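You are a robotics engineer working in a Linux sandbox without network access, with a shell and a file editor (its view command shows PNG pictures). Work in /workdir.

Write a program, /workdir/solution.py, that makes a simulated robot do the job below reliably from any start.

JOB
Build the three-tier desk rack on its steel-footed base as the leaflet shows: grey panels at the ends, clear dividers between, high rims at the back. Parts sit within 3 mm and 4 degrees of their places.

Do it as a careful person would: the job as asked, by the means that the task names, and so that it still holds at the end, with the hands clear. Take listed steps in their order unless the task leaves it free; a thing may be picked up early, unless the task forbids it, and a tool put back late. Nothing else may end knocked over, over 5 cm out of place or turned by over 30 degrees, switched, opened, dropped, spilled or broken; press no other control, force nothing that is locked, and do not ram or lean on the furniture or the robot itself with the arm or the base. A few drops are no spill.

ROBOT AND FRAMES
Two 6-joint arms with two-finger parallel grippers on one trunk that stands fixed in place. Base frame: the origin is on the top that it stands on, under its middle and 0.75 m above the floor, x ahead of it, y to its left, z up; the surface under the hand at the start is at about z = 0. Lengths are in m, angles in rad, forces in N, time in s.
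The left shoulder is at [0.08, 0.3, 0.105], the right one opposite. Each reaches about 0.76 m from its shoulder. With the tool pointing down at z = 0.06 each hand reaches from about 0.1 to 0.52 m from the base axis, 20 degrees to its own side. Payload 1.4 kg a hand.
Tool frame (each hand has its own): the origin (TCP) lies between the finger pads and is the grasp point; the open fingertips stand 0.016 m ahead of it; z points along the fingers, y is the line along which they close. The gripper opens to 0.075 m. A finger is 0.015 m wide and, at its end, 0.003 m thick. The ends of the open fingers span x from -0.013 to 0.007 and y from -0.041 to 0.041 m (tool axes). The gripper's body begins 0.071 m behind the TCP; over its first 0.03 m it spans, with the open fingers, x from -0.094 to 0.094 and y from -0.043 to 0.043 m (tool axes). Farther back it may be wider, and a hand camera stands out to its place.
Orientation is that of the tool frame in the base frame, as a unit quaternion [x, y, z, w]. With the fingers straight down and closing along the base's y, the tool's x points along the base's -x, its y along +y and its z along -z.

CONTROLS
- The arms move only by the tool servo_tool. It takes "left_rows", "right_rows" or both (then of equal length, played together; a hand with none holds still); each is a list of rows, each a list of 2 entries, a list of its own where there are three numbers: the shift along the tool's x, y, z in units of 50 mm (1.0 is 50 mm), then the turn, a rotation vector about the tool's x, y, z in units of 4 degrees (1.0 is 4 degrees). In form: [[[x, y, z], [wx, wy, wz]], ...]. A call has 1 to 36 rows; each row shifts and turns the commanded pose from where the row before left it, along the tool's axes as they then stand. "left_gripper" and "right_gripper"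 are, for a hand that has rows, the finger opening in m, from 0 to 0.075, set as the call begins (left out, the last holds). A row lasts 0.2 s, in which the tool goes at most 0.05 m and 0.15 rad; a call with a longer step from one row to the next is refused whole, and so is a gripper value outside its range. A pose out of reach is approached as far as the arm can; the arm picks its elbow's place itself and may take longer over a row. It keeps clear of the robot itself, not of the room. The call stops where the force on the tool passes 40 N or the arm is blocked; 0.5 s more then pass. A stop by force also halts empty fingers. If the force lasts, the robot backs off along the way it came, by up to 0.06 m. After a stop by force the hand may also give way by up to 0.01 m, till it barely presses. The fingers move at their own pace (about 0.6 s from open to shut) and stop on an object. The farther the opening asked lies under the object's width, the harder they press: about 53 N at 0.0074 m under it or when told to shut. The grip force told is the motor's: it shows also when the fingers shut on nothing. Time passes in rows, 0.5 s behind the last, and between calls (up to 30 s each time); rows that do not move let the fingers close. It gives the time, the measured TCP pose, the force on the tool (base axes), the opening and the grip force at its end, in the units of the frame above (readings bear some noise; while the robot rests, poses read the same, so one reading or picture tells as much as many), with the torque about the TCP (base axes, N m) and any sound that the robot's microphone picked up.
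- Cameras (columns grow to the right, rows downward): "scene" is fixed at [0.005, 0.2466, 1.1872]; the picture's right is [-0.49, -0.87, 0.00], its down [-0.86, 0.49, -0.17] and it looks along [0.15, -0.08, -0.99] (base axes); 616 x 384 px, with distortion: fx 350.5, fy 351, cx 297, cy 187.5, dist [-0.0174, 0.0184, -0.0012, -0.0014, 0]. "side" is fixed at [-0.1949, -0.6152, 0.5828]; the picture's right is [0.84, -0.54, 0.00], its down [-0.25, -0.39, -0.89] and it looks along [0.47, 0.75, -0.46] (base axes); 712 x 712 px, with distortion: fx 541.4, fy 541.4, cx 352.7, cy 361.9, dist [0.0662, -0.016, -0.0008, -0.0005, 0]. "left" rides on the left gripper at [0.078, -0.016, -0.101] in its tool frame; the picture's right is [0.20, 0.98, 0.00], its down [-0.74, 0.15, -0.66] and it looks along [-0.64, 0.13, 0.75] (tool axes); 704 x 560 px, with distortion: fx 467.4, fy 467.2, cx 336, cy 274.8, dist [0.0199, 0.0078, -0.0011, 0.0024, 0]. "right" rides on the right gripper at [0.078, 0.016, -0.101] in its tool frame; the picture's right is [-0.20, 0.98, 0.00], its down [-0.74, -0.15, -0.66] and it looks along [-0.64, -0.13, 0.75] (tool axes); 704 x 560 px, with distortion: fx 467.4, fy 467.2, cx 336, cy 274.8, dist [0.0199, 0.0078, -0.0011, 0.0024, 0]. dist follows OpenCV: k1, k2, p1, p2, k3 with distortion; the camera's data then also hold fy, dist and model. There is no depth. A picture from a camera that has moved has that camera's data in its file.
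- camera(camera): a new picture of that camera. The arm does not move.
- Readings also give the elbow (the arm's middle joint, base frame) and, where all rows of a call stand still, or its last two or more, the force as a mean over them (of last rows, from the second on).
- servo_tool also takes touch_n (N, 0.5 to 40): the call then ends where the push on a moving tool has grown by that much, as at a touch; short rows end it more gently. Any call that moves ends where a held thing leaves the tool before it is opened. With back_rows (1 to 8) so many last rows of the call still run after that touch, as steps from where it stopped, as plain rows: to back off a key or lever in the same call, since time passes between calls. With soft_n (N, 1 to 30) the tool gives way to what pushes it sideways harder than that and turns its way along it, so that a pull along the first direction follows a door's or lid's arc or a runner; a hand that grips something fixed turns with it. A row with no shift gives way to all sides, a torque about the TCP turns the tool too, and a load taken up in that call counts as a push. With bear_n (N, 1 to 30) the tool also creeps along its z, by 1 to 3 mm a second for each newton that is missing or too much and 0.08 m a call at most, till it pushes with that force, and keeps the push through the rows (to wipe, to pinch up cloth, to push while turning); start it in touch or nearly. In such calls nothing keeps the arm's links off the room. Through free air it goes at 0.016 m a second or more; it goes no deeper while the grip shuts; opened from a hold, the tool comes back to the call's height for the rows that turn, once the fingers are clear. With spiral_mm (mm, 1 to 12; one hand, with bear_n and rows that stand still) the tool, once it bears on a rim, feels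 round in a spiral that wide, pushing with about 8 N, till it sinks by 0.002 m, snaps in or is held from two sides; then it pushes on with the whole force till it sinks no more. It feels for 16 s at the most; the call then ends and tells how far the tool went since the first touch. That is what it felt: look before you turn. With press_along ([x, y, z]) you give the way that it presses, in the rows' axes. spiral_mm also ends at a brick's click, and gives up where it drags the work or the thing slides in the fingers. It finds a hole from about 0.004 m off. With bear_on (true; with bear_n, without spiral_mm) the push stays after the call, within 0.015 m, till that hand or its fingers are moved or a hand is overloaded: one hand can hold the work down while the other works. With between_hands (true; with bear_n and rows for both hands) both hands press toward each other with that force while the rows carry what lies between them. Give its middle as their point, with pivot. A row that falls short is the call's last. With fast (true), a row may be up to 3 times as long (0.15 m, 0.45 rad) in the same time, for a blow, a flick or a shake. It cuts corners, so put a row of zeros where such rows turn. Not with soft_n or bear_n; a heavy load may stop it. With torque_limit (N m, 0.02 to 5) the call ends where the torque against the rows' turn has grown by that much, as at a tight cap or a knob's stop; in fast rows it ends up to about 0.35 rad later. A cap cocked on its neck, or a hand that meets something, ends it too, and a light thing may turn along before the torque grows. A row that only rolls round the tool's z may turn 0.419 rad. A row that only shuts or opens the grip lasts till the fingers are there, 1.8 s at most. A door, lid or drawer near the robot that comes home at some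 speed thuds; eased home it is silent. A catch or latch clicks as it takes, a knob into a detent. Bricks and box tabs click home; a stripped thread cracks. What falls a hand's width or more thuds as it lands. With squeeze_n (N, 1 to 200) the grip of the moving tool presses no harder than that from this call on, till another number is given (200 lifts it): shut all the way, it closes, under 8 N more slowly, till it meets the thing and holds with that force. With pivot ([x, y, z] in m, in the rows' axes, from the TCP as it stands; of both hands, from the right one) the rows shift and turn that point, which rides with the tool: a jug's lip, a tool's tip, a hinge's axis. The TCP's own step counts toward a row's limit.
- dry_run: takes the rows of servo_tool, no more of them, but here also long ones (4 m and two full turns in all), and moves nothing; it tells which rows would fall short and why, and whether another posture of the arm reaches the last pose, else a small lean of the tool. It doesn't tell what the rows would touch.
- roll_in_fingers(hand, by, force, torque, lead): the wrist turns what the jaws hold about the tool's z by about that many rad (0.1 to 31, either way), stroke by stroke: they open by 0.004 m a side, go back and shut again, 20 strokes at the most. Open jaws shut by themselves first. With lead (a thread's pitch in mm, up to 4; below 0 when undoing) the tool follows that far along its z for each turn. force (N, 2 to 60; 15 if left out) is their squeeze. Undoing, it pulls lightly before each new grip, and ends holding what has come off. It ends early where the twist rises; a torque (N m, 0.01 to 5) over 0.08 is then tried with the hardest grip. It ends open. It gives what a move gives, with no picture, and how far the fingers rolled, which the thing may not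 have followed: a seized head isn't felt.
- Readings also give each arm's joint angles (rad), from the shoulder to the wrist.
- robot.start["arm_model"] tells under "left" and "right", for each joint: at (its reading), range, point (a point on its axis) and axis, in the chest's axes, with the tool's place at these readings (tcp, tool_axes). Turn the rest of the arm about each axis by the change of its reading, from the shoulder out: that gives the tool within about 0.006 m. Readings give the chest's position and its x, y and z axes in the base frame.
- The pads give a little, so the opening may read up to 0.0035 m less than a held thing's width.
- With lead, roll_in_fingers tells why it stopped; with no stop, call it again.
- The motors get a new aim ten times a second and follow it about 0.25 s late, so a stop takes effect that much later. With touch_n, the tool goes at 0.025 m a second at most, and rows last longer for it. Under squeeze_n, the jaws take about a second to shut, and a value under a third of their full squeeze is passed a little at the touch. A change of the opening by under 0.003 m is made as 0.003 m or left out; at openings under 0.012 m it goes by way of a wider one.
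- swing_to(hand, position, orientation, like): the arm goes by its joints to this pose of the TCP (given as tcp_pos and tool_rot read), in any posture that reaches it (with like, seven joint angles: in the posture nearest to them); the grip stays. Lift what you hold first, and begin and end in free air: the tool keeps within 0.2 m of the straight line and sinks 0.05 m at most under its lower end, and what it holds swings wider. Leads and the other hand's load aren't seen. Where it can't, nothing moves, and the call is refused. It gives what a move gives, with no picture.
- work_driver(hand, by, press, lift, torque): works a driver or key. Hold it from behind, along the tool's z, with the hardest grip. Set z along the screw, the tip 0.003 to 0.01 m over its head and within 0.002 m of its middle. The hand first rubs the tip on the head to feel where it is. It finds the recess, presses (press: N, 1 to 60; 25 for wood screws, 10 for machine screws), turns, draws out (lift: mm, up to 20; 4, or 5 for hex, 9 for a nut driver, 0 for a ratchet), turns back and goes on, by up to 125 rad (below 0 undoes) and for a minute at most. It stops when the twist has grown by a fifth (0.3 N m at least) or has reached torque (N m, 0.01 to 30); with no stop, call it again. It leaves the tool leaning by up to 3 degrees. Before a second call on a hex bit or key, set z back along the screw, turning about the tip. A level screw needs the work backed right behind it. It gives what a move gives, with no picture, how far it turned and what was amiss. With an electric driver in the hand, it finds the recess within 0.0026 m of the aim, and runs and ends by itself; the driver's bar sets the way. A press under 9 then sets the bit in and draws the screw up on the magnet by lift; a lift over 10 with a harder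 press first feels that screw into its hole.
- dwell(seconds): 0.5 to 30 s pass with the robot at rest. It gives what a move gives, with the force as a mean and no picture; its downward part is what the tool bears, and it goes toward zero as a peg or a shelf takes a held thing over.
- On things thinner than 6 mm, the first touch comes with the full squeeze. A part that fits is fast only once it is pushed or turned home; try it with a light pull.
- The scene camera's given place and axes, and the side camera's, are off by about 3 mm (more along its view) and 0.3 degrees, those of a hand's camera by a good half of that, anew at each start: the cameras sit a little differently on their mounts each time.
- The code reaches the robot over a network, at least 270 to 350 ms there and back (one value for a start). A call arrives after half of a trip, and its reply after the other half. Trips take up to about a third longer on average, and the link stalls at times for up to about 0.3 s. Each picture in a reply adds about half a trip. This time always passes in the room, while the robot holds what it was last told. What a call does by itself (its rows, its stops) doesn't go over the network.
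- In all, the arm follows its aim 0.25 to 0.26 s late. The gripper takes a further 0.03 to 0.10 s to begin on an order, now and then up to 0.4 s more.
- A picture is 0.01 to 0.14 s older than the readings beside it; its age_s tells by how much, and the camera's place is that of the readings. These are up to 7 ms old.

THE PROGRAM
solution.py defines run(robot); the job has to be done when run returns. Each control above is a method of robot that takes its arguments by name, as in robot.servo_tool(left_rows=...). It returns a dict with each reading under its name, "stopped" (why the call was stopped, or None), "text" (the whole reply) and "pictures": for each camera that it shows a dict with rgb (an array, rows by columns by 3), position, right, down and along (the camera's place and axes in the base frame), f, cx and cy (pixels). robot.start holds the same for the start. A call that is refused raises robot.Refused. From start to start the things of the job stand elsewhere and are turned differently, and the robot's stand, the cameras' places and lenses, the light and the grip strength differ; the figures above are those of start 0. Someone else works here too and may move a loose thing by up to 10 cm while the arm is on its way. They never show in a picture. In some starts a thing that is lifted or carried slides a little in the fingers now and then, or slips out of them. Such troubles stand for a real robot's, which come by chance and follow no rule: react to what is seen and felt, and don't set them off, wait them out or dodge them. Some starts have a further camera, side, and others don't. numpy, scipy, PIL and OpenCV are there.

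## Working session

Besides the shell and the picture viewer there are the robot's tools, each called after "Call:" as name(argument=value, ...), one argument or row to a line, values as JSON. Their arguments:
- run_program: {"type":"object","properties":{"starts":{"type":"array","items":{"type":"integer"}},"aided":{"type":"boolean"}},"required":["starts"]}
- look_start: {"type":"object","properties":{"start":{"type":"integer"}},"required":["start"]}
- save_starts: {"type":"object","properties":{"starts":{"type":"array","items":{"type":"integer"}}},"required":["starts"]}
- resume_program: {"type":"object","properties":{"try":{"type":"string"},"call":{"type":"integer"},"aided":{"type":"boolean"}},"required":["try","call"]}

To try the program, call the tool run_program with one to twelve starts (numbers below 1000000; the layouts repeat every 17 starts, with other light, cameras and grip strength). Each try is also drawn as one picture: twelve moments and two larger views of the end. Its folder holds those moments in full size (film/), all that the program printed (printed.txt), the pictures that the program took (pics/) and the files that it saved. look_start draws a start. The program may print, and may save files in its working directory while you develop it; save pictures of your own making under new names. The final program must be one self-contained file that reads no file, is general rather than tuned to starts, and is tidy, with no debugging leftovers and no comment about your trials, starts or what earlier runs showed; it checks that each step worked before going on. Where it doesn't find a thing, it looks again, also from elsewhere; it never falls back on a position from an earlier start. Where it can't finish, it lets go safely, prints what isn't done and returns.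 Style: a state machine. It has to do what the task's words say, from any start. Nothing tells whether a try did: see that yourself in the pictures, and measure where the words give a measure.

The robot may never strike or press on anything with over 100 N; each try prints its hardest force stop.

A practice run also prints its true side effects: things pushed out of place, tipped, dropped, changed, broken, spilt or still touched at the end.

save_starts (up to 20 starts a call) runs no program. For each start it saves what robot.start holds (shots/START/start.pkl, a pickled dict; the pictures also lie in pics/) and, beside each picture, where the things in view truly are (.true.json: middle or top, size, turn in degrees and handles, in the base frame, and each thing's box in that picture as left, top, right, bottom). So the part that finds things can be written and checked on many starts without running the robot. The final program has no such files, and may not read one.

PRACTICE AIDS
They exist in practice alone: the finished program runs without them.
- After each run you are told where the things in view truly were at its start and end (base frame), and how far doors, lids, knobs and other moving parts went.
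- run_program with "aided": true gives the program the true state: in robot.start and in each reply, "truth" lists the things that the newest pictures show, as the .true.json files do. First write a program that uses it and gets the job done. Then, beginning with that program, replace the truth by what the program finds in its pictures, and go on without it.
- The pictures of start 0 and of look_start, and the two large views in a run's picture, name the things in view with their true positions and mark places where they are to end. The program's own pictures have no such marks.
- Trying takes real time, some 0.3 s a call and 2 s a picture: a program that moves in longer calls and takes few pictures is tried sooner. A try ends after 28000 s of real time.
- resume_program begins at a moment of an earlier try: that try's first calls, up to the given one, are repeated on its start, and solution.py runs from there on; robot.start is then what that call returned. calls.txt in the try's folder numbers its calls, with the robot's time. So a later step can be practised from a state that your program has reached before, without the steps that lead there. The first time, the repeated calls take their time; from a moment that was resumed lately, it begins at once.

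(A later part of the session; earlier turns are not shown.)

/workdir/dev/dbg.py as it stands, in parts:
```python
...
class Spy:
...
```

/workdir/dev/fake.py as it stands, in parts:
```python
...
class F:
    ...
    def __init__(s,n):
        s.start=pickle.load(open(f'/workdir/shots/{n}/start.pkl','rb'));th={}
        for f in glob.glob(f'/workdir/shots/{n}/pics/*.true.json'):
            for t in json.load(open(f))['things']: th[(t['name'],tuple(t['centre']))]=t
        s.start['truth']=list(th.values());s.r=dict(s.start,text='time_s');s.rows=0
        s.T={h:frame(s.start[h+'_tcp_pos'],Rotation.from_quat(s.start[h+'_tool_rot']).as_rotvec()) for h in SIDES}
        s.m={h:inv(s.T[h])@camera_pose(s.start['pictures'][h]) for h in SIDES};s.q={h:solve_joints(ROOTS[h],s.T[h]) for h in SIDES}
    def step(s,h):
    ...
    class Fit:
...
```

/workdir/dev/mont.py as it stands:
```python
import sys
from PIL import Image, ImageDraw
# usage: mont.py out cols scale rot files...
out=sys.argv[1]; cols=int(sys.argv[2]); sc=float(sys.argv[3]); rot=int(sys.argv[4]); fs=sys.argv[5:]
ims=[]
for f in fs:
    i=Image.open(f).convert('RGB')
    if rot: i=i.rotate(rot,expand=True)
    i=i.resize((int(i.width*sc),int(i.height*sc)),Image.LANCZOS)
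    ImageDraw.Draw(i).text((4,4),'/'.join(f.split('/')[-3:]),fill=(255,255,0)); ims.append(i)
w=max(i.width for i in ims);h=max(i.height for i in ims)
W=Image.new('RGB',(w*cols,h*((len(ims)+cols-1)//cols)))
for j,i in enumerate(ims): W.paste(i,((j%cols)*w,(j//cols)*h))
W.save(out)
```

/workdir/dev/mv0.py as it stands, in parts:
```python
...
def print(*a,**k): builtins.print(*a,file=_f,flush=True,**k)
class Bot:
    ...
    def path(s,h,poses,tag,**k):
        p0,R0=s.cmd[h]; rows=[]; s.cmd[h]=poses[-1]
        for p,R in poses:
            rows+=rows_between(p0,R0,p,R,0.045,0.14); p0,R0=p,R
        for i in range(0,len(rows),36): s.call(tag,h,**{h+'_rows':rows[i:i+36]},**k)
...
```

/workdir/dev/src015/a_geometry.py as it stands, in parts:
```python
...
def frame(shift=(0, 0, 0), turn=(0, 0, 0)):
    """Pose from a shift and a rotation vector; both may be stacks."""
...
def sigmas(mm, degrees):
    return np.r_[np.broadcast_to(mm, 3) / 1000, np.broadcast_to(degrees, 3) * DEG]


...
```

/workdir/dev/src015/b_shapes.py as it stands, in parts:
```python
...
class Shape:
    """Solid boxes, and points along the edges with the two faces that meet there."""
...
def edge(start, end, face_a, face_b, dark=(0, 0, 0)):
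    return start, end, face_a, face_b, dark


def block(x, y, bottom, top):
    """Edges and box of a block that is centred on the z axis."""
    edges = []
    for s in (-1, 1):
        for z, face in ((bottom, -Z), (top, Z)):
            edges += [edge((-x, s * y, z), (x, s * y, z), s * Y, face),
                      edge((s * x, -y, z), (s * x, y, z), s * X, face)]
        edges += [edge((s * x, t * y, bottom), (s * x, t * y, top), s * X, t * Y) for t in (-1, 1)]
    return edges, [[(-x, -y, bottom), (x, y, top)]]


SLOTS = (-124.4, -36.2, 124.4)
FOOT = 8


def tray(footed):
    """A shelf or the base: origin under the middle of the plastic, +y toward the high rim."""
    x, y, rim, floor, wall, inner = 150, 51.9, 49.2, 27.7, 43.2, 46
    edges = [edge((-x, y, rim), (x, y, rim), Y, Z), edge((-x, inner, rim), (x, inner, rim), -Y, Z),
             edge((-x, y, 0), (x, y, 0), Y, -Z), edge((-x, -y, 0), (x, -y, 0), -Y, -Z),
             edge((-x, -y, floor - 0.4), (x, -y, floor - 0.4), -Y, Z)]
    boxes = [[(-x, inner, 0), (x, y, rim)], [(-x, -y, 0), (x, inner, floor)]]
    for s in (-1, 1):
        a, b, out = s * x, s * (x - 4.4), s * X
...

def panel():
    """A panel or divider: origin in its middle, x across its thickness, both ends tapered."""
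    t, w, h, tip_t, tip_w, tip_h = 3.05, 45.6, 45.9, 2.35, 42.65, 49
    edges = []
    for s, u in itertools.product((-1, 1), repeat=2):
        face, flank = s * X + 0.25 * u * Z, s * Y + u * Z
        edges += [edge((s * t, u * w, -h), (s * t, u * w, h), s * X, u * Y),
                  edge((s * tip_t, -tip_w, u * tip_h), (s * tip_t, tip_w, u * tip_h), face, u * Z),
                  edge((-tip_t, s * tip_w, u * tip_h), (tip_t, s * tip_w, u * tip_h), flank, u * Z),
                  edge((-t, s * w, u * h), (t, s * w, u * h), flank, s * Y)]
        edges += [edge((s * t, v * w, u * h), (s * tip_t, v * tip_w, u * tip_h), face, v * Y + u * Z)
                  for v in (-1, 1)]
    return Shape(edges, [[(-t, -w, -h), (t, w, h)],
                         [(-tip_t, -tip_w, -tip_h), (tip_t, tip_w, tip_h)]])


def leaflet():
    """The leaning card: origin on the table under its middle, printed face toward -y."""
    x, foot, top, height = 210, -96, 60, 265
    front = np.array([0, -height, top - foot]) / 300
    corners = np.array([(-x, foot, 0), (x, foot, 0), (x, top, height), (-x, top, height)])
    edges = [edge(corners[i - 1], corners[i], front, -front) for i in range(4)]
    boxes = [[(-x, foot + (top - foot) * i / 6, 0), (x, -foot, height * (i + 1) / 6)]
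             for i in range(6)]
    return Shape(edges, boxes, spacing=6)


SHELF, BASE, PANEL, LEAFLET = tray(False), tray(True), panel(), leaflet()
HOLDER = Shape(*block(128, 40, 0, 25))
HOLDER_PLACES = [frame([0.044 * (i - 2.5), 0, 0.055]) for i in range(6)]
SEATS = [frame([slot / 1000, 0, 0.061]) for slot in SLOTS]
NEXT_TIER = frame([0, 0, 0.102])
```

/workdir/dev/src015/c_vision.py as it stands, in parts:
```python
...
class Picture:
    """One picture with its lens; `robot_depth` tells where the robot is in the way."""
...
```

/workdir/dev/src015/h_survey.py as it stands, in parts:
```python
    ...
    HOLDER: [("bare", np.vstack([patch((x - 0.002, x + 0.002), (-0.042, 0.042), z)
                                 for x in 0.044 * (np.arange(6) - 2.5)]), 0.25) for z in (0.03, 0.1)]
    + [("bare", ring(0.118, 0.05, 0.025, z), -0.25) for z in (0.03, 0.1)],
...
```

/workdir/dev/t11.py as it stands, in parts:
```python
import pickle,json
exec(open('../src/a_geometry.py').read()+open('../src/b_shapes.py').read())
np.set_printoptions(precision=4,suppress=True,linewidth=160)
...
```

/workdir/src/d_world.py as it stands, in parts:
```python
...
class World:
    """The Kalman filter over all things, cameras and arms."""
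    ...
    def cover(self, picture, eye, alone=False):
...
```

```bash
cd /workdir/runs/016_start116/ov; ls | tr '\n' ' ' | cut -c1480-1800; python ../../../dev/mont.py /workdir/view/m.png 3 0.75 0 242_right.jpg 265_right.jpg 269_right.jpg 276_right.jpg 279_right.jpg 299_right.jpg; grep -n 'fit right holder' ../log.txt | awk '{print $2,$6,$8,$10,$11}' | sed -n 1,75p | tr '\n' ';' | cut -c1-2500
```

```text
jpg 293_right.jpg 295_right.jpg 297_right.jpg 299_left.jpg 301_left.jpg 303_left.jpg 311_left.jpg 313_left.jpg 315_left.jpg 317_right.jpg 319_right.jpg 321_right.jpg 323_left.jpg 325_left.jpg 327_left.jpg 335_left.jpg 337_left.jpg 339_left.jpg 341_right.jpg 343_right.jpg 345_right.jpg 347_left.jpg 349_left.jpg 351_left.
#20 x7 0.67 348/ 485;#22 x7 0.72 271/ 370;#45 x7 0.72 285/ 387;#47 x7 0.76 322/ 420;#55 x7 0.68 733/1065 d;#55 x7 0.57 622/1075 d;#55 x7 0.64 651/ 998;#55 x7 0.68 733/1065 d;#55 x7 0.68 733/1065 d;#55 x7 0.68 733/1065 d;#55 x7 0.68 733/1065 d;#66 x7 0.86 82/ 90;#72 x7 0.83 53/ 59;#74 x7 0.68 309/ 451;#74 x7 0.68 309/ 451;#76 x7 0.67 319/ 471;#76 x7 0.67 320/ 471;#78 x7 0.63 319/ 490;#78 x7 0.63 319/ 490;#81 x6 0.76 252/ 325;#102 x6 0.66 300/ 443;#102 x6 0.66 300/ 443;#104 x6 0.64 309/ 482;#104 x6 0.64 309/ 482;#106 x6 0.62 288/ 468;#106 x6 0.62 288/ 468;#109 x5 0.74 232/ 305;#129 x5 0.75 400/ 529;#131 x5 0.74 417/ 563;#131 x5 0.74 417/ 563;#133 x5 0.73 423/ 575;#133 x5 0.73 423/ 575;#136 x4 0.75 302/ 394;#205 x4 0.72 177/ 236;#205 x4 0.72 177/ 236;#207 x4 0.63 231/ 360;#207 x4 0.64 232/ 360;#209 x4 0.61 322/ 524;#209 x4 0.61 322/ 524;#212 x3 0.69 130/ 180;#238 x3 0.50 139/ 272;#238 x3 0.50 139/ 272;#240 x3 0.53 179/ 336;#240 x3 0.53 179/ 336;#242 x3 0.55 240/ 430;#242 x3 0.55 240/ 430;#245 x2 0.48 78/ 157;#265 x2 0.56 87/ 149;#265 x2 0.56 87/ 149;#267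 x2 0.50 120/ 231;#267 x2 0.51 120/ 231;#269 x2 0.45 157/ 344;#269 x2 0.45 157/ 344;#276 x2 0.35 66/ 147;#276 x2 0.27 65/ 233;#276 x2 0.39 89/ 235;#276 x2 0.38 65/ 175;#276 x2 0.12 41/ 323;#276 x2 0.37 90/ 369;#276 x2 0.23 115/ 386;#276 x2 0.14 33/ 246;#276 x2 0.11 160/ 432;#276 x2 0.48 245/ 510;#276 x2 0.24 149/ 462;#276 x2 0.24 130/ 414;#276 x2 0.27 144/ 439;#276 x2 0.27 144/ 437;#276 x2 0.44 244/ 406;#276 x2 0.16 54/ 350;#276 x2 0.21 106/ 354;#276 x2 0.20 147/ 334;#276 x2 0.18 53/ 309;#279 x2 0.46 107/ 202;#279 x2 0.46 103/ 222;#279 x2 0.45 103/ 373;Traceback (most recent call last):
  File "/workdir/runs/016_start116/ov/../../../dev/mont.py", line 7, in <module>
    i=Image.open(f).convert('RGB')
      ~~~~~~~~~~^^^
    fp = builtins.open(filename, "rb")
FileNotFoundError: [Errno 2] No such file or directory: '299_right.jpg'
```

View /workdir/view/m.png

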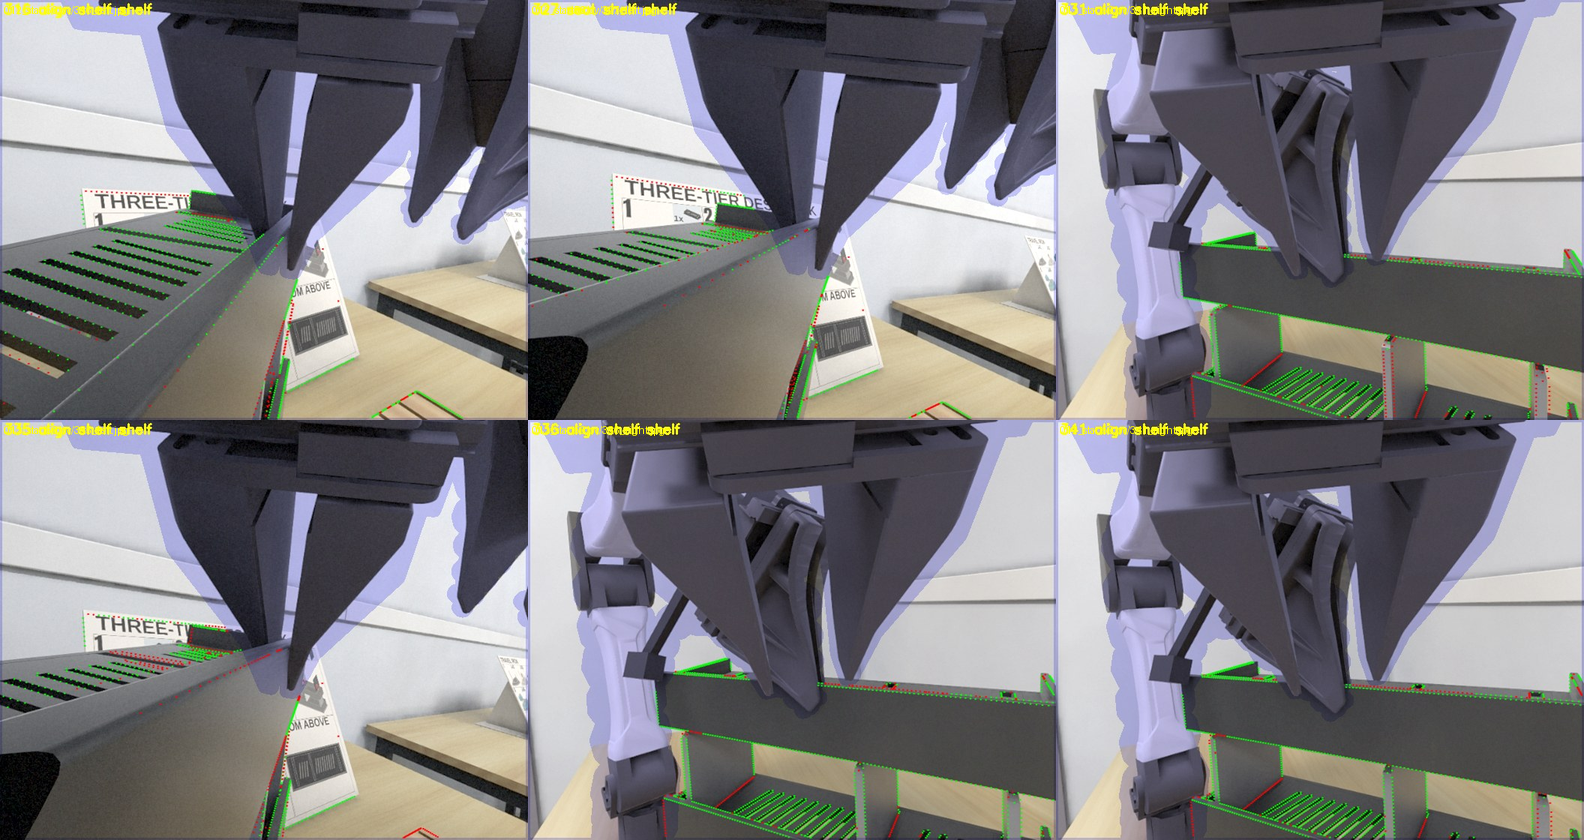

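```bash
cd /workdir/runs/016_start116/ov; python ../../../dev/mont.py /workdir/view/m.png 3 0.75 0 242_right.jpg 265_right.jpg 269_right.jpg 276_right.jpg 279_right.jpg 299_left.jpg
```

```text
(no output)
```

View /workdir/view/m.png

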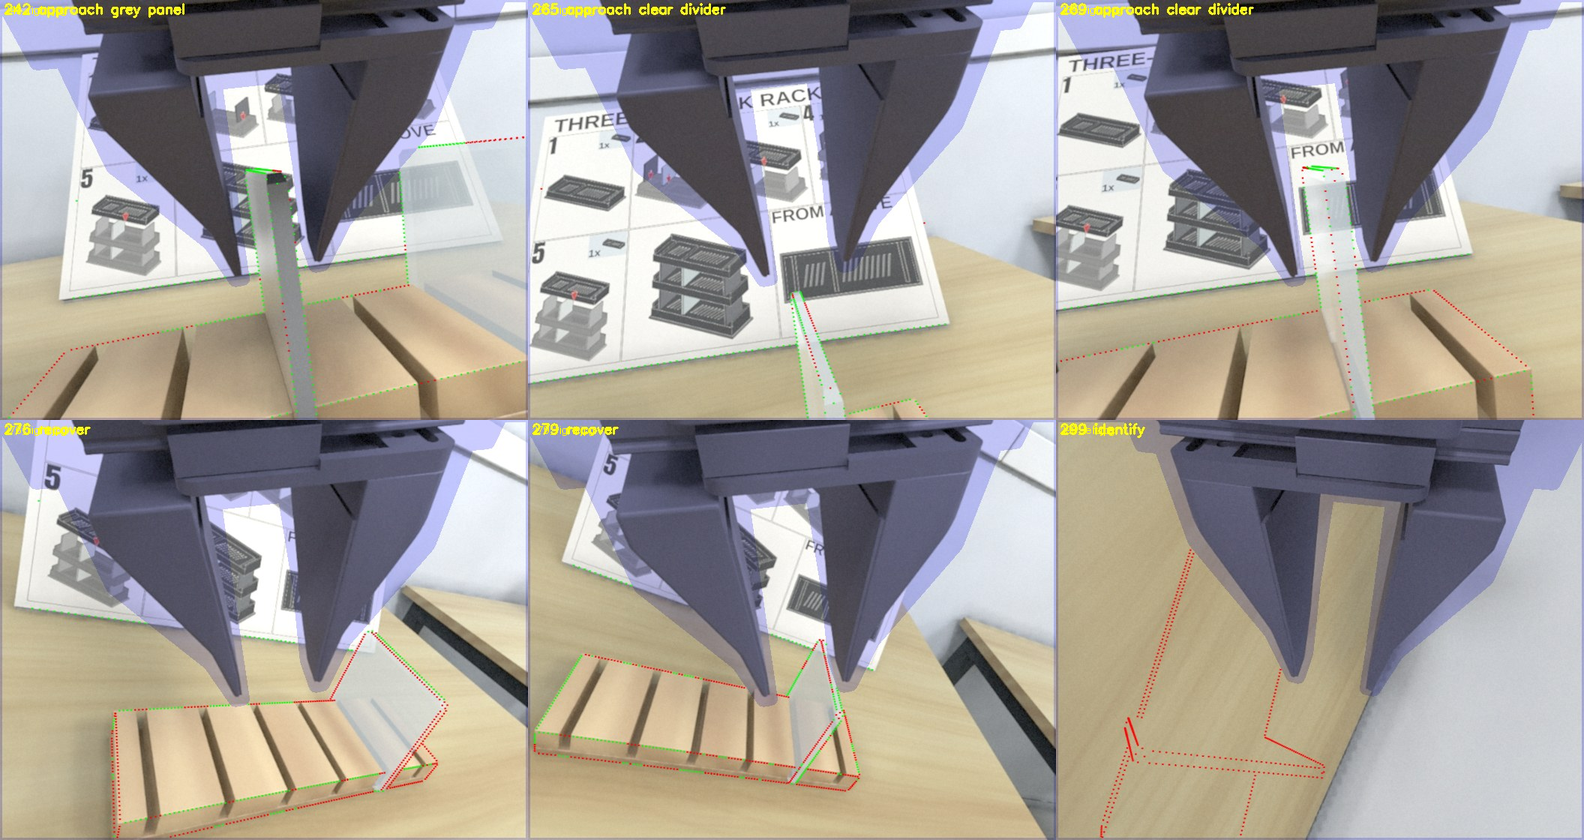

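```bash
cd /workdir/dev; cat replay.py; ls ../runs/016_start116/pics | sed -n 100,104p; cat > t50.py <<'EOF'
from fake import *
R='/workdir/runs/016_start116/'
start,rec=pickle.load(open(R+'rec.pkl','rb'))
def pic(n):
    name,k,r=rec[n-1];c=k['camera'];d=dict(r['pictures'][c])
    for f in glob.glob(R+'pics/*_%s.png'%c):
        if abs(int(os.path.basename(f)[:3])-n)<3:
            im=cv2.imread(f)[:,:,::-1]
            if int(im.sum())==d['rgb']: d['rgb']=im;return Picture(c,d)
    for f in glob.glob(R+'pics/*_%s.png'%c):
        im=cv2.imread(f)[:,:,::-1]
        if int(im.sum())==d['rgb']: d['rgb']=im;return Picture(c,d)
def holder(w,depth=6,L=128,W=40):
    edges,boxes=block(L,W,0,25)
    for x,s in itertools.product(44*(np.arange(6)-2.5),(-1,1)):
        lip=x+s*w/2
        edges+=[edge((lip,-W,25),(lip,W,25),Z,Z,-s*X)]+[edge((lip,t*W,depth),(lip,t*W,25),t*Y,t*Y,-s*X) for t in (-1,1)]
    return Shape(edges,boxes)
w=World(Spy(F(14)));arm=w.arms['right'];arm.width=.028
for n in (276,279):
    p=pic(n);eye=p.given_pose;w.cover(p,eye,alone=True)
    guess=inv(eye)@frame([.293,-.475,0],-np.pi/2*Z)
    parts=lambda H:[(H,np.eye(4)),(PANEL,HOLDER_PLACES[4])]
    f=Fit(p,parts(holder(7)),guess,np.diag(sigmas(12,3)**2),[],w.rng);print(n,f.score,f.support)
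    for a in [(5.5,),(6,),(6.5,),(7,),(7.5,),(8,),(9,),(7,6,126),(7,6,130),(7,6,128,39),(7,6,128,41)]:
        g=Fit(p,parts(holder(*a)),f.pose,np.diag(sigmas(1,.3)**2),[],w.rng);print(a,'%.3f %.0f'%(g.score,g.support),end='; ')
    print()
EOF
OMP_NUM_THREADS=1 python t50.py
```

```text
# feeds a recorded try back to the current solution.py
import pickle,sys,os,json,glob
os.chdir('/workdir/dev')
exec(open('/workdir/solution.py').read())
class Replay:
    Refused=type('Refused',(Exception,),{})
    def __init__(s,d):
        d=os.path.abspath(d);s.start,s.rec=pickle.load(open(d+'/rec.pkl','rb'));s.i=0
        s.files=[f for f in sorted(glob.glob(d+'/pics/*.png')) if '/000_' not in f];s.k=0
    def __getattr__(s,name):
        def call(**k):
            if s.i>=len(s.rec): raise SystemExit('recording over')
            n,kk,r=s.rec[s.i];s.i+=1
            assert n==name,(s.i,n,name)
            r=dict(r)
            if r.get('pictures'):
                P={}
                for c,d in r['pictures'].items():
                    rgb=cv2.imread(s.files[s.k])[:,:,::-1];s.k+=1;assert int(rgb.sum())==d['rgb'];P[c]=dict(d,rgb=rgb)
                r['pictures']=P
            return r
        return call
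def alltruth(R):
    th={}
    for r in [R.start]+[x[2] for x in R.rec]:
        for t in r.get('truth') or []: th[(t['name'],tuple(t['centre']))]=t
    return list(th.values())
141_left.png
146_right.json
146_right.png
147_left.json
147_left.png
276 0.606075665806326 535.3631843498945
(5.5,) 0.580 485; (6,) 0.628 525; (6.5,) 0.644 539; (7,) 0.616 535; (7.5,) 0.557 484; (8,) 0.483 420; (9,) 0.357 314; (7, 6, 126) 0.570 497; (7, 6, 130) 0.570 498; (7, 6, 128, 39) 0.537 479; (7, 6, 128, 41) 0.558 493; 
279 0.6472085101961879 489.1414471030872
(5.5,) 0.632 452; (6,) 0.677 484; (6.5,) 0.690 492; (7,) 0.660 489; (7.5,) 0.606 449; (8,) 0.538 399; (9,) 0.414 309; (7, 6, 126) 0.608 448; (7, 6, 130) 0.607 454; (7, 6, 128, 39) 0.559 436; (7, 6, 128, 41) 0.615 470; 
```

```bash
cd /workdir; python - <<'EOF'
p='src/b_shapes.py';s=open(p).read()
a=s.index("def block(");b=s.index("SLOTS = ")
s=s[:a]+s[b:]
s=s.replace('''def leaflet():''','''def holder():
    """The slotted block that the panels come in: origin on the table under its middle."""
    x, y, top, edges = 128, 40, 25, []
    for s in (-1, 1):
        for z, face in ((0, -Z), (top, Z)):
            edges += [edge((-x, s * y, z), (x, s * y, z), s * Y, face),
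                      edge((s * x, -y, z), (s * x, y, z), s * X, face)]
        for lip in HOLDER_SLOTS + s * 3.25:
            edges.append(edge((lip, -y, top), (lip, y, top), Z, Z, -s * X))
        for t in (-1, 1):
            edges.append(edge((s * x, t * y, 0), (s * x, t * y, top), s * X, t * Y))
            edges += [edge((lip, t * y, 6), (lip, t * y, top), t * Y, t * Y, -s * X)
                      for lip in HOLDER_SLOTS + s * 3.25]
    return Shape(edges, [[(-x, -y, 0), (x, y, top)]])


def leaflet():''')
s=s.replace('''SLOTS = (-124.4, -36.2, 124.4)
''','''SLOTS = (-124.4, -36.2, 124.4)
HOLDER_SLOTS = 44 * (np.arange(6) - 2.5)
''')
s=s.replace('''SHELF, BASE, PANEL, LEAFLET = tray(False), tray(True), panel(), leaflet()
HOLDER = Shape(*block(128, 40, 0, 25))
HOLDER_PLACES = [frame([0.044 * (i - 2.5), 0, 0.055]) for i in range(6)]
''','''SHELF, BASE, PANEL, HOLDER, LEAFLET = tray(False), tray(True), panel(), holder(), leaflet()
HOLDER_PLACES = [frame([slot / 1000, 0, 0.055]) for slot in HOLDER_SLOTS]
''')
s=s.replace("def holder():","def holder_shape():").replace("holder(), leaflet()","holder_shape(), leaflet_shape()").replace("def leaflet():","def leaflet_shape():").replace("def panel():","def panel_shape():").replace("def tray(footed):","def tray_shape(footed):")
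s=s.replace("SHELF, BASE, PANEL, HOLDER, LEAFLET = tray(False), tray(True), panel(), holder_shape(), leaflet_shape()","SHELF, BASE = tray_shape(footed=False), tray_shape(footed=True)\nPANEL, HOLDER, LEAFLET = panel_shape(), holder_shape(), leaflet_shape()")
open(p,'w').write(s)
p='src/h_survey.py';s=open(p).read()
s=s.replace("for x in 0.044 * (np.arange(6) - 2.5)]","for x in HOLDER_SLOTS / 1000]")
open(p,'w').write(s)
EOF
cd runs/016_start111; grep -n '^####\|^!!\|found' log.txt | cut -c1-160; python - <<'EOF'
import pickle
st,rec=pickle.load(open('rec.pkl','rb'));last={}
for i,(n,k,r) in enumerate(rec):
    for t in r.get('truth') or []:
        if t['name'] in('leaflet','rack base'):
            v=(t['centre'],t['yaw'],t['tilt'])
            if last.get(t['name'])!=v and i<200: print(i+1,t['name'],v);last[t['name']]=v
EOF
```

```text
150:   found shelf [0.2293 0.256  0.0001] 94.2
151:   found shelf [0.5227 0.2263 0.    ] 48.6
152:   found base [ 0.2683 -0.1158  0.0081] -90.8
153:   found holder [ 0.2906 -0.4698  0.0007] -89.9
154:   found leaflet [ 0.5177 -0.3579 -0.0001] -70.1
156:#### move base by right lean 0 grip [0.    0.049 0.046] q 0.30 to [ 0.249 -0.031  0.008] -28 on None
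185:!! TROUBLE the base has left the fingers
239:   found shelf [0.2279 0.2598 0.0001] 94.4
240:   found shelf [ 0.5229  0.2309 -0.    ] 48.9
241:   found base [ 0.2971 -0.0438  0.0081] -84.6
242:   found holder [ 0.2931 -0.4689  0.0008] -89.8
243:   found leaflet [ 0.5179 -0.3539 -0.0001] -69.9
245:#### move base by left lean 20 grip [0.    0.049 0.046] q 0.29 to [ 0.266 -0.026  0.008] -24 on None
263:!! TROUBLE the base has left the fingers
318:   found shelf [ 0.2268  0.2615 -0.    ] 94.3
319:   found shelf [0.5231 0.2314 0.0001] 49.1
320:   found base [ 0.3067 -0.0419  0.008 ] -85.4
321:   found holder [ 0.294  -0.4696  0.0015] -89.9
322:   found leaflet [ 0.5184 -0.3531 -0.0001] -69.8
324:#### move base by left lean 20 grip [0.    0.049 0.046] q 0.29 to [ 0.263 -0.022  0.008] -26 on None
364:#### move grey panel by right lean 20 grip [-0.    -0.012  0.026] q 0.28 to [ 0.372 -0.071  0.069] -26 on base
481:#### move grey panel by right lean 10 grip [-0.    -0.006  0.026] q 0.29 to [0.147 0.037 0.069] -26 on base
624:#### move clear divider by right lean 10 grip [-0.    -0.006  0.026] q 0.29 to [ 0.227 -0.002  0.069] -26 on base
745:#### move shelf by left lean 30 grip [0.    0.049 0.046] q 0.28 to [ 0.259 -0.017  0.11 ] -26 on base
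811:#### move grey panel by right lean 30 grip [-0.    -0.017  0.026] q 0.27 to [0.147 0.037 0.171] -26 on shelf
934:#### move grey panel by right lean 40 grip [-0.    -0.022  0.026] q 0.28 to [ 0.371 -0.072  0.171] -26 on shelf
1087:#### move clear divider by right lean 30 grip [-0.    -0.017  0.026] q 0.28 to [ 0.227 -0.002  0.17 ] -26 on shelf
1249:#### move shelf by left lean 10 grip [0.    0.049 0.046] q 0.27 to [0.249 0.26  0.   ] -74 on None
1285:#### move shelf by left lean 42 grip [0.    0.049 0.046] q 0.28 to [ 0.259 -0.017  0.211] -26 on shelf
1 rack base ([0.269, -0.122, 0.029], -91.0, 0)
1 leaflet ([0.516, -0.359, 0.133], -70.0, 0)
41 rack base ([0.27, -0.122, 0.029], -91.0, 0)
42 rack base ([0.274, -0.118, 0.093], -91.0, 1)
44 rack base ([0.299, -0.051, 0.029], -85.0, 0)
44 leaflet ([0.526, -0.358, 0.133], -73.0, 0)
59 rack base ([0.306, -0.048, 0.029], -86.0, 0)
59 leaflet ([0.527, -0.358, 0.133], -73.0, 0)
74 rack base ([0.311, -0.044, 0.091], -86.0, 2)
74 leaflet ([0.528, -0.358, 0.133], -73.0, 0)
76 rack base ([0.262, -0.027, 0.095], -26.0, 1)
78 rack base ([0.262, -0.026, 0.044], -26.0, 0)
79 rack base ([0.262, -0.027, 0.037], -26.0, 0)
80 rack base ([0.26, -0.025, 0.029], -26.0, 0)
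```

```bash
cd /workdir/runs/016_start111; sed -n '172,190p;255,266p' log.txt | grep -v ' fit ' | cut -c1-200; sed -n 811,1249p log.txt | grep '^==\|-> off\|^####' | cut -c1-190 | head -90
```

```text
   -> rel [  0.5  -0.9  -0.9 |  0.30 -0.11  0.05] doubt [1.4 1.6 2. ] true ([0.269, -0.122, 0.029], -91.0, 0, 'est', [0.269, -0.118, 0.029])
== grasp  #40 t232 real 841
   #42 t240 r n13 at [ 0.3209 -0.1166  0.1199] miss [  3.7   2.4  -4.6 |  0.40 -0.55 -0.07] dq [ -1   6   9 -27  -1   0] F [0.7, 1.2, -9.1] w 0.0059
   -> off [ 60.2 -63.4  65.2 |  0.67  0.05 -63.54] doubt  in hand [ -0.6  -0.2   0.4 |  0.22  0.20  0.26] true ([0.274, -0.118, 0.093], -91.0, 1, 'est', [0.273, -0.115, 0.094])
== carry  #43 t240 real 860
   route right <lambda> (0.01, 0, 0.012) corners None gaps [26. 31.] goal [1.1  0.4  1.37 1.38 0.02 1.57] 8.2s
   route right <lambda> (0.06, 0.1, 0.015) corners 3 gaps [26. 31.] goal [1.1  0.4  1.37 1.38 0.02 1.57] 8.5s
   #44 servo_tool | stopped in row 7 (right hand): the held thing left the tool; the commanded pose is now the measured one
!! TROUBLE the base has left the fingers
== recover  #44 t249 real 889
   viewpoint left ['base'] cost 0.45 [-0.37 -0.77  2.52  0.99 -0.77  0.72] 5.2s
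   viewpoint right ['base'] cost 0.39 [ 0.71 -0.29  1.83  1.46  0.21 -0.37] 3.7s
   #47 t258 r n7 at [ 0.1692 -0.1461  0.187 ] miss [  1.0  -0.4  -0.8 | -0.33 -0.58  0.42] dq [  5   0   1  -4 -10   5] F [0.8, 2.5, 2.1] w 0.0279
   -> rel [ -3.6  -2.0 -19.9 |  0.52  1.12 -0.20] doubt [1.2 1.2 1.5] true ([0.299, -0.051, 0.029], -85.0, 0, 'est', [0.297, -0.044, 0.029])
   #55 t309 l n4 at [ 0.3438 -0.0372  0.0544] miss [ -2.3   1.9  -0.1 |  0.37  0.15 -0.16] dq [-2 -5  8  4  2 -2] F [3.8, -4.4, 0.2] w 0.0276
   #56 t311 l n2 at [ 0.3449 -0.0385  0.0547] miss [ -0.7   0.8  -0.1 |  0.18  0.16  0.00] dq [0 0 0 4 0 0] F [2.3, -1.9, 0.2] w 0.0276
   -> rel [  0.2  -0.0  -0.3 | -0.24  0.06  0.25] doubt [1.2 1.1 1.5] true ([0.299, -0.051, 0.029], -85.0, 0, 'est', [0.297, -0.044, 0.029])
== grasp  #57 t311 real 1170
   #59 servo_tool | stopped in row 7 (left hand): the held thing left the tool; the commanded pose is now the measured one
!! TROUBLE the base has left the fingers
== recover  #59 t317 real 1177
   viewpoint left ['base'] cost 0.33 [-0.31  0.16  1.82  1.07 -0.84  0.17] 1.4s
   viewpoint right ['base'] cost 0.49 [ 1.18 -0.21  1.69  1.4  -0.29 -0.84] 2.3s
#### move grey panel by right lean 30 grip [-0.    -0.017  0.026] q 0.27 to [0.147 0.037 0.171] -26 on shelf
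== approach  #237 t800 real 2317
== grasp  #243 t821 real 2348
   -> off [341.5 -370.8 -46.4 | -0.68 -0.91 -63.37] doubt [1.3 3.  3.2] in hand [ -0.6  -0.0   0.5 |  0.23 -0.12  0.18] true ([341.7, -370.2, -46.4], 'yaw', -64.0, 'tilt', 0)
== carry  #246 t829 real 2362
== align  #249 t849 real 2394
   -> off [ -7.7  -3.7  46.7 | -0.48  1.84 -0.82] doubt [0.7 1.7 2.2] in hand [ -0.1   0.0   0.2 |  0.30  0.86  0.04] true ([-8.5, -3.6, 41.6], 'yaw', -1.0, 'tilt', 3)
   -> off [ -7.9  -4.0  42.3 | -2.44  2.04 -1.13] doubt [0.5 0.9 0.7] in hand [  1.9  -0.0   2.8 |  0.16  2.60  0.29] true ([-8.5, -3.6, 41.6], 'yaw', -1.0, 'tilt', 3)
   -> off [ -1.2  -4.1  47.1 |  0.26  0.33 -0.52] doubt [0.5 0.9 0.8] in hand [  1.9  -0.0   2.8 |  0.16  2.63  0.24] true ([-1.8, -3.7, 46.6], 'yaw', 0.0, 'tilt', 0)
   -> off [ -1.1  -3.3  47.1 |  0.16  0.29 -0.57] doubt [0.5 0.7 0.6] in hand [  1.6  -0.0   2.9 |  0.16  2.65  0.23] true ([-1.8, -3.7, 46.6], 'yaw', 0.0, 'tilt', 0)
   -> off [ -1.7  -0.5  22.0 | -0.20 -0.27  0.34] doubt [0.5 0.7 0.7] in hand [  1.7  -0.0   2.9 |  0.15  2.64  0.20] true ([-2.2, -0.5, 21.6], 'yaw', 1.0, 'tilt', 1)
   -> off [ -1.6   0.2  21.5 | -0.21 -0.30  0.33] doubt [0.4 0.6 0.5] in hand [  1.6  -0.1   3.2 |  0.15  2.61  0.19] true ([-2.2, -0.5, 21.6], 'yaw', 1.0, 'tilt', 1)
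   -> off [  0.0   0.0  20.8 | -0.26 -0.80  0.17] doubt [0.4 0.6 0.6] in hand [  1.7  -0.1   3.2 |  0.13  2.61  0.17] true ([0.1, -0.6, 20.6], 'yaw', 0.0, 'tilt', 1)
   -> off [  0.1   0.5  20.6 | -0.23 -0.82  0.15] doubt [0.4 0.5 0.5] in hand [  1.6  -0.1   3.3 |  0.13  2.56  0.16] true ([0.1, -0.6, 20.6], 'yaw', 0.0, 'tilt', 1)
== seat  #264 t888 real 2527
   -> off [ -1.7  -1.7   0.4 | -0.46  0.02  0.07] doubt [0.4 1.1 1. ] in hand [  2.0  -0.0   3.1 |  0.11  2.63  0.15] true ([1.0, -0.1, -0.4], 'yaw', 0.0, 'tilt', 1)
   -> off [ -1.7  -1.3   0.1 | -0.80  0.02 -0.01] doubt [0.4 0.8 0.7] in hand [  1.8  -0.0   3.3 |  0.10  2.91  0.19] true ([1.0, -0.1, -0.4], 'yaw', 0.0, 'tilt', 1)
== release  #268 t900 real 2562
== check  #271 t914 real 2574
   -> off [  0.7   0.0   0.4 | -0.12  0.32  0.06] doubt [0.7 0.8 0.9] in hand  true ([0.1, -0.6, -0.4], 'yaw', 0.0, 'tilt', 0)
== choose  #272 t914 real 2578
#### move grey panel by right lean 40 grip [-0.    -0.022  0.026] q 0.28 to [ 0.371 -0.072  0.171] -26 on shelf
== approach  #272 t914 real 2578
== grasp  #280 t936 real 2609
   -> off [154.0 -493.3 -38.1 | -1.19 -1.82 -63.73] doubt [1.3 2.1 2.3] in hand [  0.2  -0.0   0.1 |  0.10 -0.20  0.16] true ([153.4, -492.0, -41.4], 'yaw', -64.0, 'tilt', 1)
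== carry  #283 t944 real 2623
== align  #285 t955 real 2638
   -> off [ -4.9   0.7  69.0 | -0.00  0.88 -0.90] doubt [0.7 2.  2.3] in hand [  0.4  -0.0  -0.1 |  0.09  0.08  0.12] true ([-5.9, -1.2, 68.6], 'yaw', -1.0, 'tilt', 1)
   -> off [ -5.0   0.3  68.9 |  0.14  0.87 -0.92] doubt [0.5 0.8 0.6] in hand [  0.8  -0.0  -0.1 |  0.07 -0.14  0.11] true ([-5.4, 0.2, 69.6], 'yaw', -1.0, 'tilt', 1)
   -> off [ -0.6  -0.7  24.5 |  0.95  1.37 -0.48] doubt [0.5 1.  1. ] in hand [  0.9   0.0  -0.2 |  0.09 -0.11  0.10] true ([-1.4, -1.2, 23.6], 'yaw', 0.0, 'tilt', 2)
   -> off [ -0.6  -0.2  23.8 |  0.95  1.38 -0.43] doubt [0.5 0.7 0.5] in hand [  1.1  -0.0   0.3 |  0.06 -0.16  0.07] true ([-0.5, -0.8, 24.6], 'yaw', 0.0, 'tilt', 2)
   -> off [  0.9  -2.7  21.0 |  0.72  0.92 -0.01] doubt [0.4 0.7 0.7] in hand [  1.0  -0.0   0.3 |  0.07 -0.13  0.05] true ([0.4, -2.6, 20.6], 'yaw', 0.0, 'tilt', 1)
   -> off [  0.9  -2.6  20.7 |  0.69  0.95  0.01] doubt [0.4 0.6 0.5] in hand [  1.2  -0.0   0.3 |  0.04 -0.16  0.05] true ([0.4, -2.6, 21.6], 'yaw', 0.0, 'tilt', 1)
   -> off [ -1.9   0.6  21.9 | -0.03 -0.44  0.09] doubt [0.4 0.7 0.6] in hand [  1.2  -0.0   0.3 |  0.06 -0.15  0.05] true ([-1.9, -0.3, 21.6], 'yaw', 0.0, 'tilt', 0)
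   -> off [ -2.0   0.5  21.8 | -0.05 -0.43  0.11] doubt [0.4 0.5 0.4] in hand [  1.3  -0.0   0.3 |  0.04 -0.15  0.04] true ([-2.3, 0.6, 22.6], 'yaw', 0.0, 'tilt', 0)
   -> off [ -3.2  -0.9  21.8 | -0.43 -0.76 -0.37] doubt [0.4 0.6 0.6] in hand [  1.3  -0.0   0.3 |  0.05 -0.14  0.03] true ([-3.7, -1.2, 21.6], 'yaw', 0.0, 'tilt', 1)
   -> off [ -3.3  -0.7  21.4 | -0.45 -0.71 -0.34] doubt [0.4 0.5 0.4] in hand [  1.4  -0.0   0.3 |  0.02 -0.16  0.03] true ([-3.7, -1.2, 21.6], 'yaw', 0.0, 'tilt', 1)
   -> off [ -1.8  -0.2  23.1 | -0.29 -1.35 -0.18] doubt [0.4 0.6 0.5] in hand [  1.4  -0.0   0.3 |  0.03 -0.15  0.02] true ([-1.9, -0.3, 23.6], 'yaw', 0.0, 'tilt', 1)
   -> off [ -1.8  -0.2  23.2 | -0.29 -1.37 -0.16] doubt [0.4 0.5 0.4] in hand [  1.4  -0.0   0.3 |  0.02 -0.16  0.02] true ([-1.9, -0.3, 23.6], 'yaw', 0.0, 'tilt', 1)
== seat  #315 t1008 real 2757
   -> off [  0.2  -0.2  -0.5 | -0.29 -0.02  0.08] doubt [0.5 1.1 1.1] in hand [  1.5  -0.0   0.2 |  0.00 -0.09  0.02] true ([-0.1, 0.6, -0.4], 'yaw', 0.0, 'tilt', 0)
   -> off [  0.2   0.2  -0.8 | -0.27  0.00  0.10] doubt [0.5 0.8 0.6] in hand [  1.5  -0.0   0.5 | -0.00 -0.12  0.02] true ([-0.1, 0.6, -0.4], 'yaw', 0.0, 'tilt', 0)
== release  #319 t1017 real 2781
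== check  #322 t1029 real 2795
   -> off [  0.0   0.1   0.1 | -0.18 -0.09  0.03] doubt [0.7 0.8 0.9] in hand  true ([-0.1, 0.6, -0.4], 'yaw', 0.0, 'tilt', 0)
== choose  #323 t1029 real 2798
#### move clear divider by right lean 30 grip [-0.    -0.017  0.026] q 0.28 to [ 0.227 -0.002  0.17 ] -26 on shelf
== approach  #323 t1029 real 2798
== grasp  #331 t1047 real 2820
   -> off [235.7 -334.2 -38.6 | -0.81 -2.18 -62.61] doubt [1.3 1.8 2.1] in hand [ -0.5   0.0  -0.3 | -0.16 -0.44  0.13] true ([236.0, -332.0, -42.4], 'yaw', -63.0, 'tilt', 1)
== carry  #334 t1055 real 2828
== align  #337 t1074 real 2852
   -> off [-12.6   0.8  64.0 | -0.14  2.27 -0.32] doubt [0.6 1.6 2.1] in hand [ -0.2   0.0  -0.5 | -0.08  0.12  0.11] true ([-12.5, 1.8, 61.6], 'yaw', 0.0, 'tilt', 2)
   -> off [-12.8   2.2  62.1 | -0.17  2.56 -0.27] doubt [0.5 0.5 0.6] in hand [ -0.4  -0.0   1.4 | -0.34  0.13  0.17] true ([-13.0, 0.5, 60.6], 'yaw', 0.0, 'tilt', 2)
   -> off [ -2.4  -4.6  46.0 |  0.44  0.55 -0.08] doubt [0.5 0.7 0.8] in hand [ -0.3  -0.0   1.3 | -0.26  0.16  0.15] true ([-2.3, -5.4, 45.6], 'yaw', 0.0, 'tilt', 1)
   -> off [ -2.4  -4.3  46.1 |  0.57  0.58 -0.07] doubt [0.4 0.5 0.5] in hand [ -0.4  -0.1   1.3 | -0.28  0.03  0.14] true ([-2.3, -5.4, 45.6], 'yaw', 0.0, 'tilt', 1)
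   -> off [  1.6  -0.8  22.9 |  0.70  0.21 -0.62] doubt [0.4 0.6 0.7] in hand [ -0.3  -0.0   1.2 | -0.16  0.04  0.04] true ([1.7, -2.3, 19.6], 'yaw', 0.0, 'tilt', 2)
   -> off [  1.2  -1.7  20.7 | -1.50  0.75 -0.33] doubt [0.7 0.6 0.7] in hand [  0.3  -0.0   2.6 | -0.76  2.24  0.06] true ([1.7, -2.3, 19.6], 'yaw', 0.0, 'tilt', 2)
   -> off [  2.1   0.9  23.6 |  0.20  0.28 -1.01] doubt [0.5 0.7 0.8] in hand [  0.5  -0.0   2.7 | -0.20  2.37  0.05] true ([1.8, -0.1, 22.6], 'yaw', -1.0, 'tilt', 0)
   -> off [  2.0   0.8  22.9 |  0.08  0.39 -1.01] doubt [0.4 0.5 0.6] in hand [  0.8  -0.0   3.2 | -0.28  2.47  0.09] true ([1.8, -0.1, 22.6], 'yaw', -1.0, 'tilt', 0)
   -> off [ -2.0   0.7  22.7 |  0.15 -0.37  0.50] doubt [0.4 0.5 0.6] in hand [  0.9  -0.0   3.1 | -0.18  2.49  0.07] true ([-1.8, 0.4, 22.6], 'yaw', 1.0, 'tilt', 1)
   -> off [ -2.2   0.7  22.4 |  0.16 -0.27  0.51] doubt [0.4 0.4 0.5] in hand [  1.0   0.0   3.3 | -0.26  2.47  0.10] true ([-2.3, -1.0, 21.6], 'yaw', 1.0, 'tilt', 1)
   -> off [ -1.2   0.2  22.2 |  0.11 -0.95 -0.04] doubt [0.4 0.5 0.6] in hand [  1.1   0.0   3.3 | -0.20  2.49  0.08] true ([-1.4, -0.5, 21.6], 'yaw', 0.0, 'tilt', 1)
   -> off [ -1.3   0.2  22.1 |  0.14 -0.87 -0.03] doubt [0.4 0.4 0.5] in hand [  1.1   0.0   3.3 | -0.25  2.46  0.10] true ([-1.4, -0.5, 21.6], 'yaw', 0.0, 'tilt', 1)
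== seat  #365 t1141 real 2989
   -> off [ -1.2  -0.5   0.1 | -0.59 -0.31  0.12] doubt [0.4 1.1 1. ] in hand [  1.4   0.0   3.2 | -0.19  2.85  0.08] true ([-0.5, -0.1, -0.4], 'yaw', 0.0, 'tilt', 0)
   -> off [ -1.2  -0.5   0.2 | -0.59 -0.30  0.12] doubt [0.4 1.1 1. ] in hand [  1.4   0.0   3.1 | -0.20  2.86  0.08] true ([-0.5, -0.1, -0.4], 'yaw', 0.0, 'tilt', 0)
== release  #370 t1160 real 3026
== check  #373 t1174 real 3041
   -> off [  0.6   0.1   0.4 | -0.18  0.23  0.09] doubt [0.7 0.8 0.8] in hand  true ([-0.5, -0.1, -0.4], 'yaw', 0.0, 'tilt', 0)
== choose  #374 t1174 real 3045
#### move shelf by left lean 10 grip [0.    0.049 0.046] q 0.27 to [0.249 0.26  0.   ] -74 on None
```

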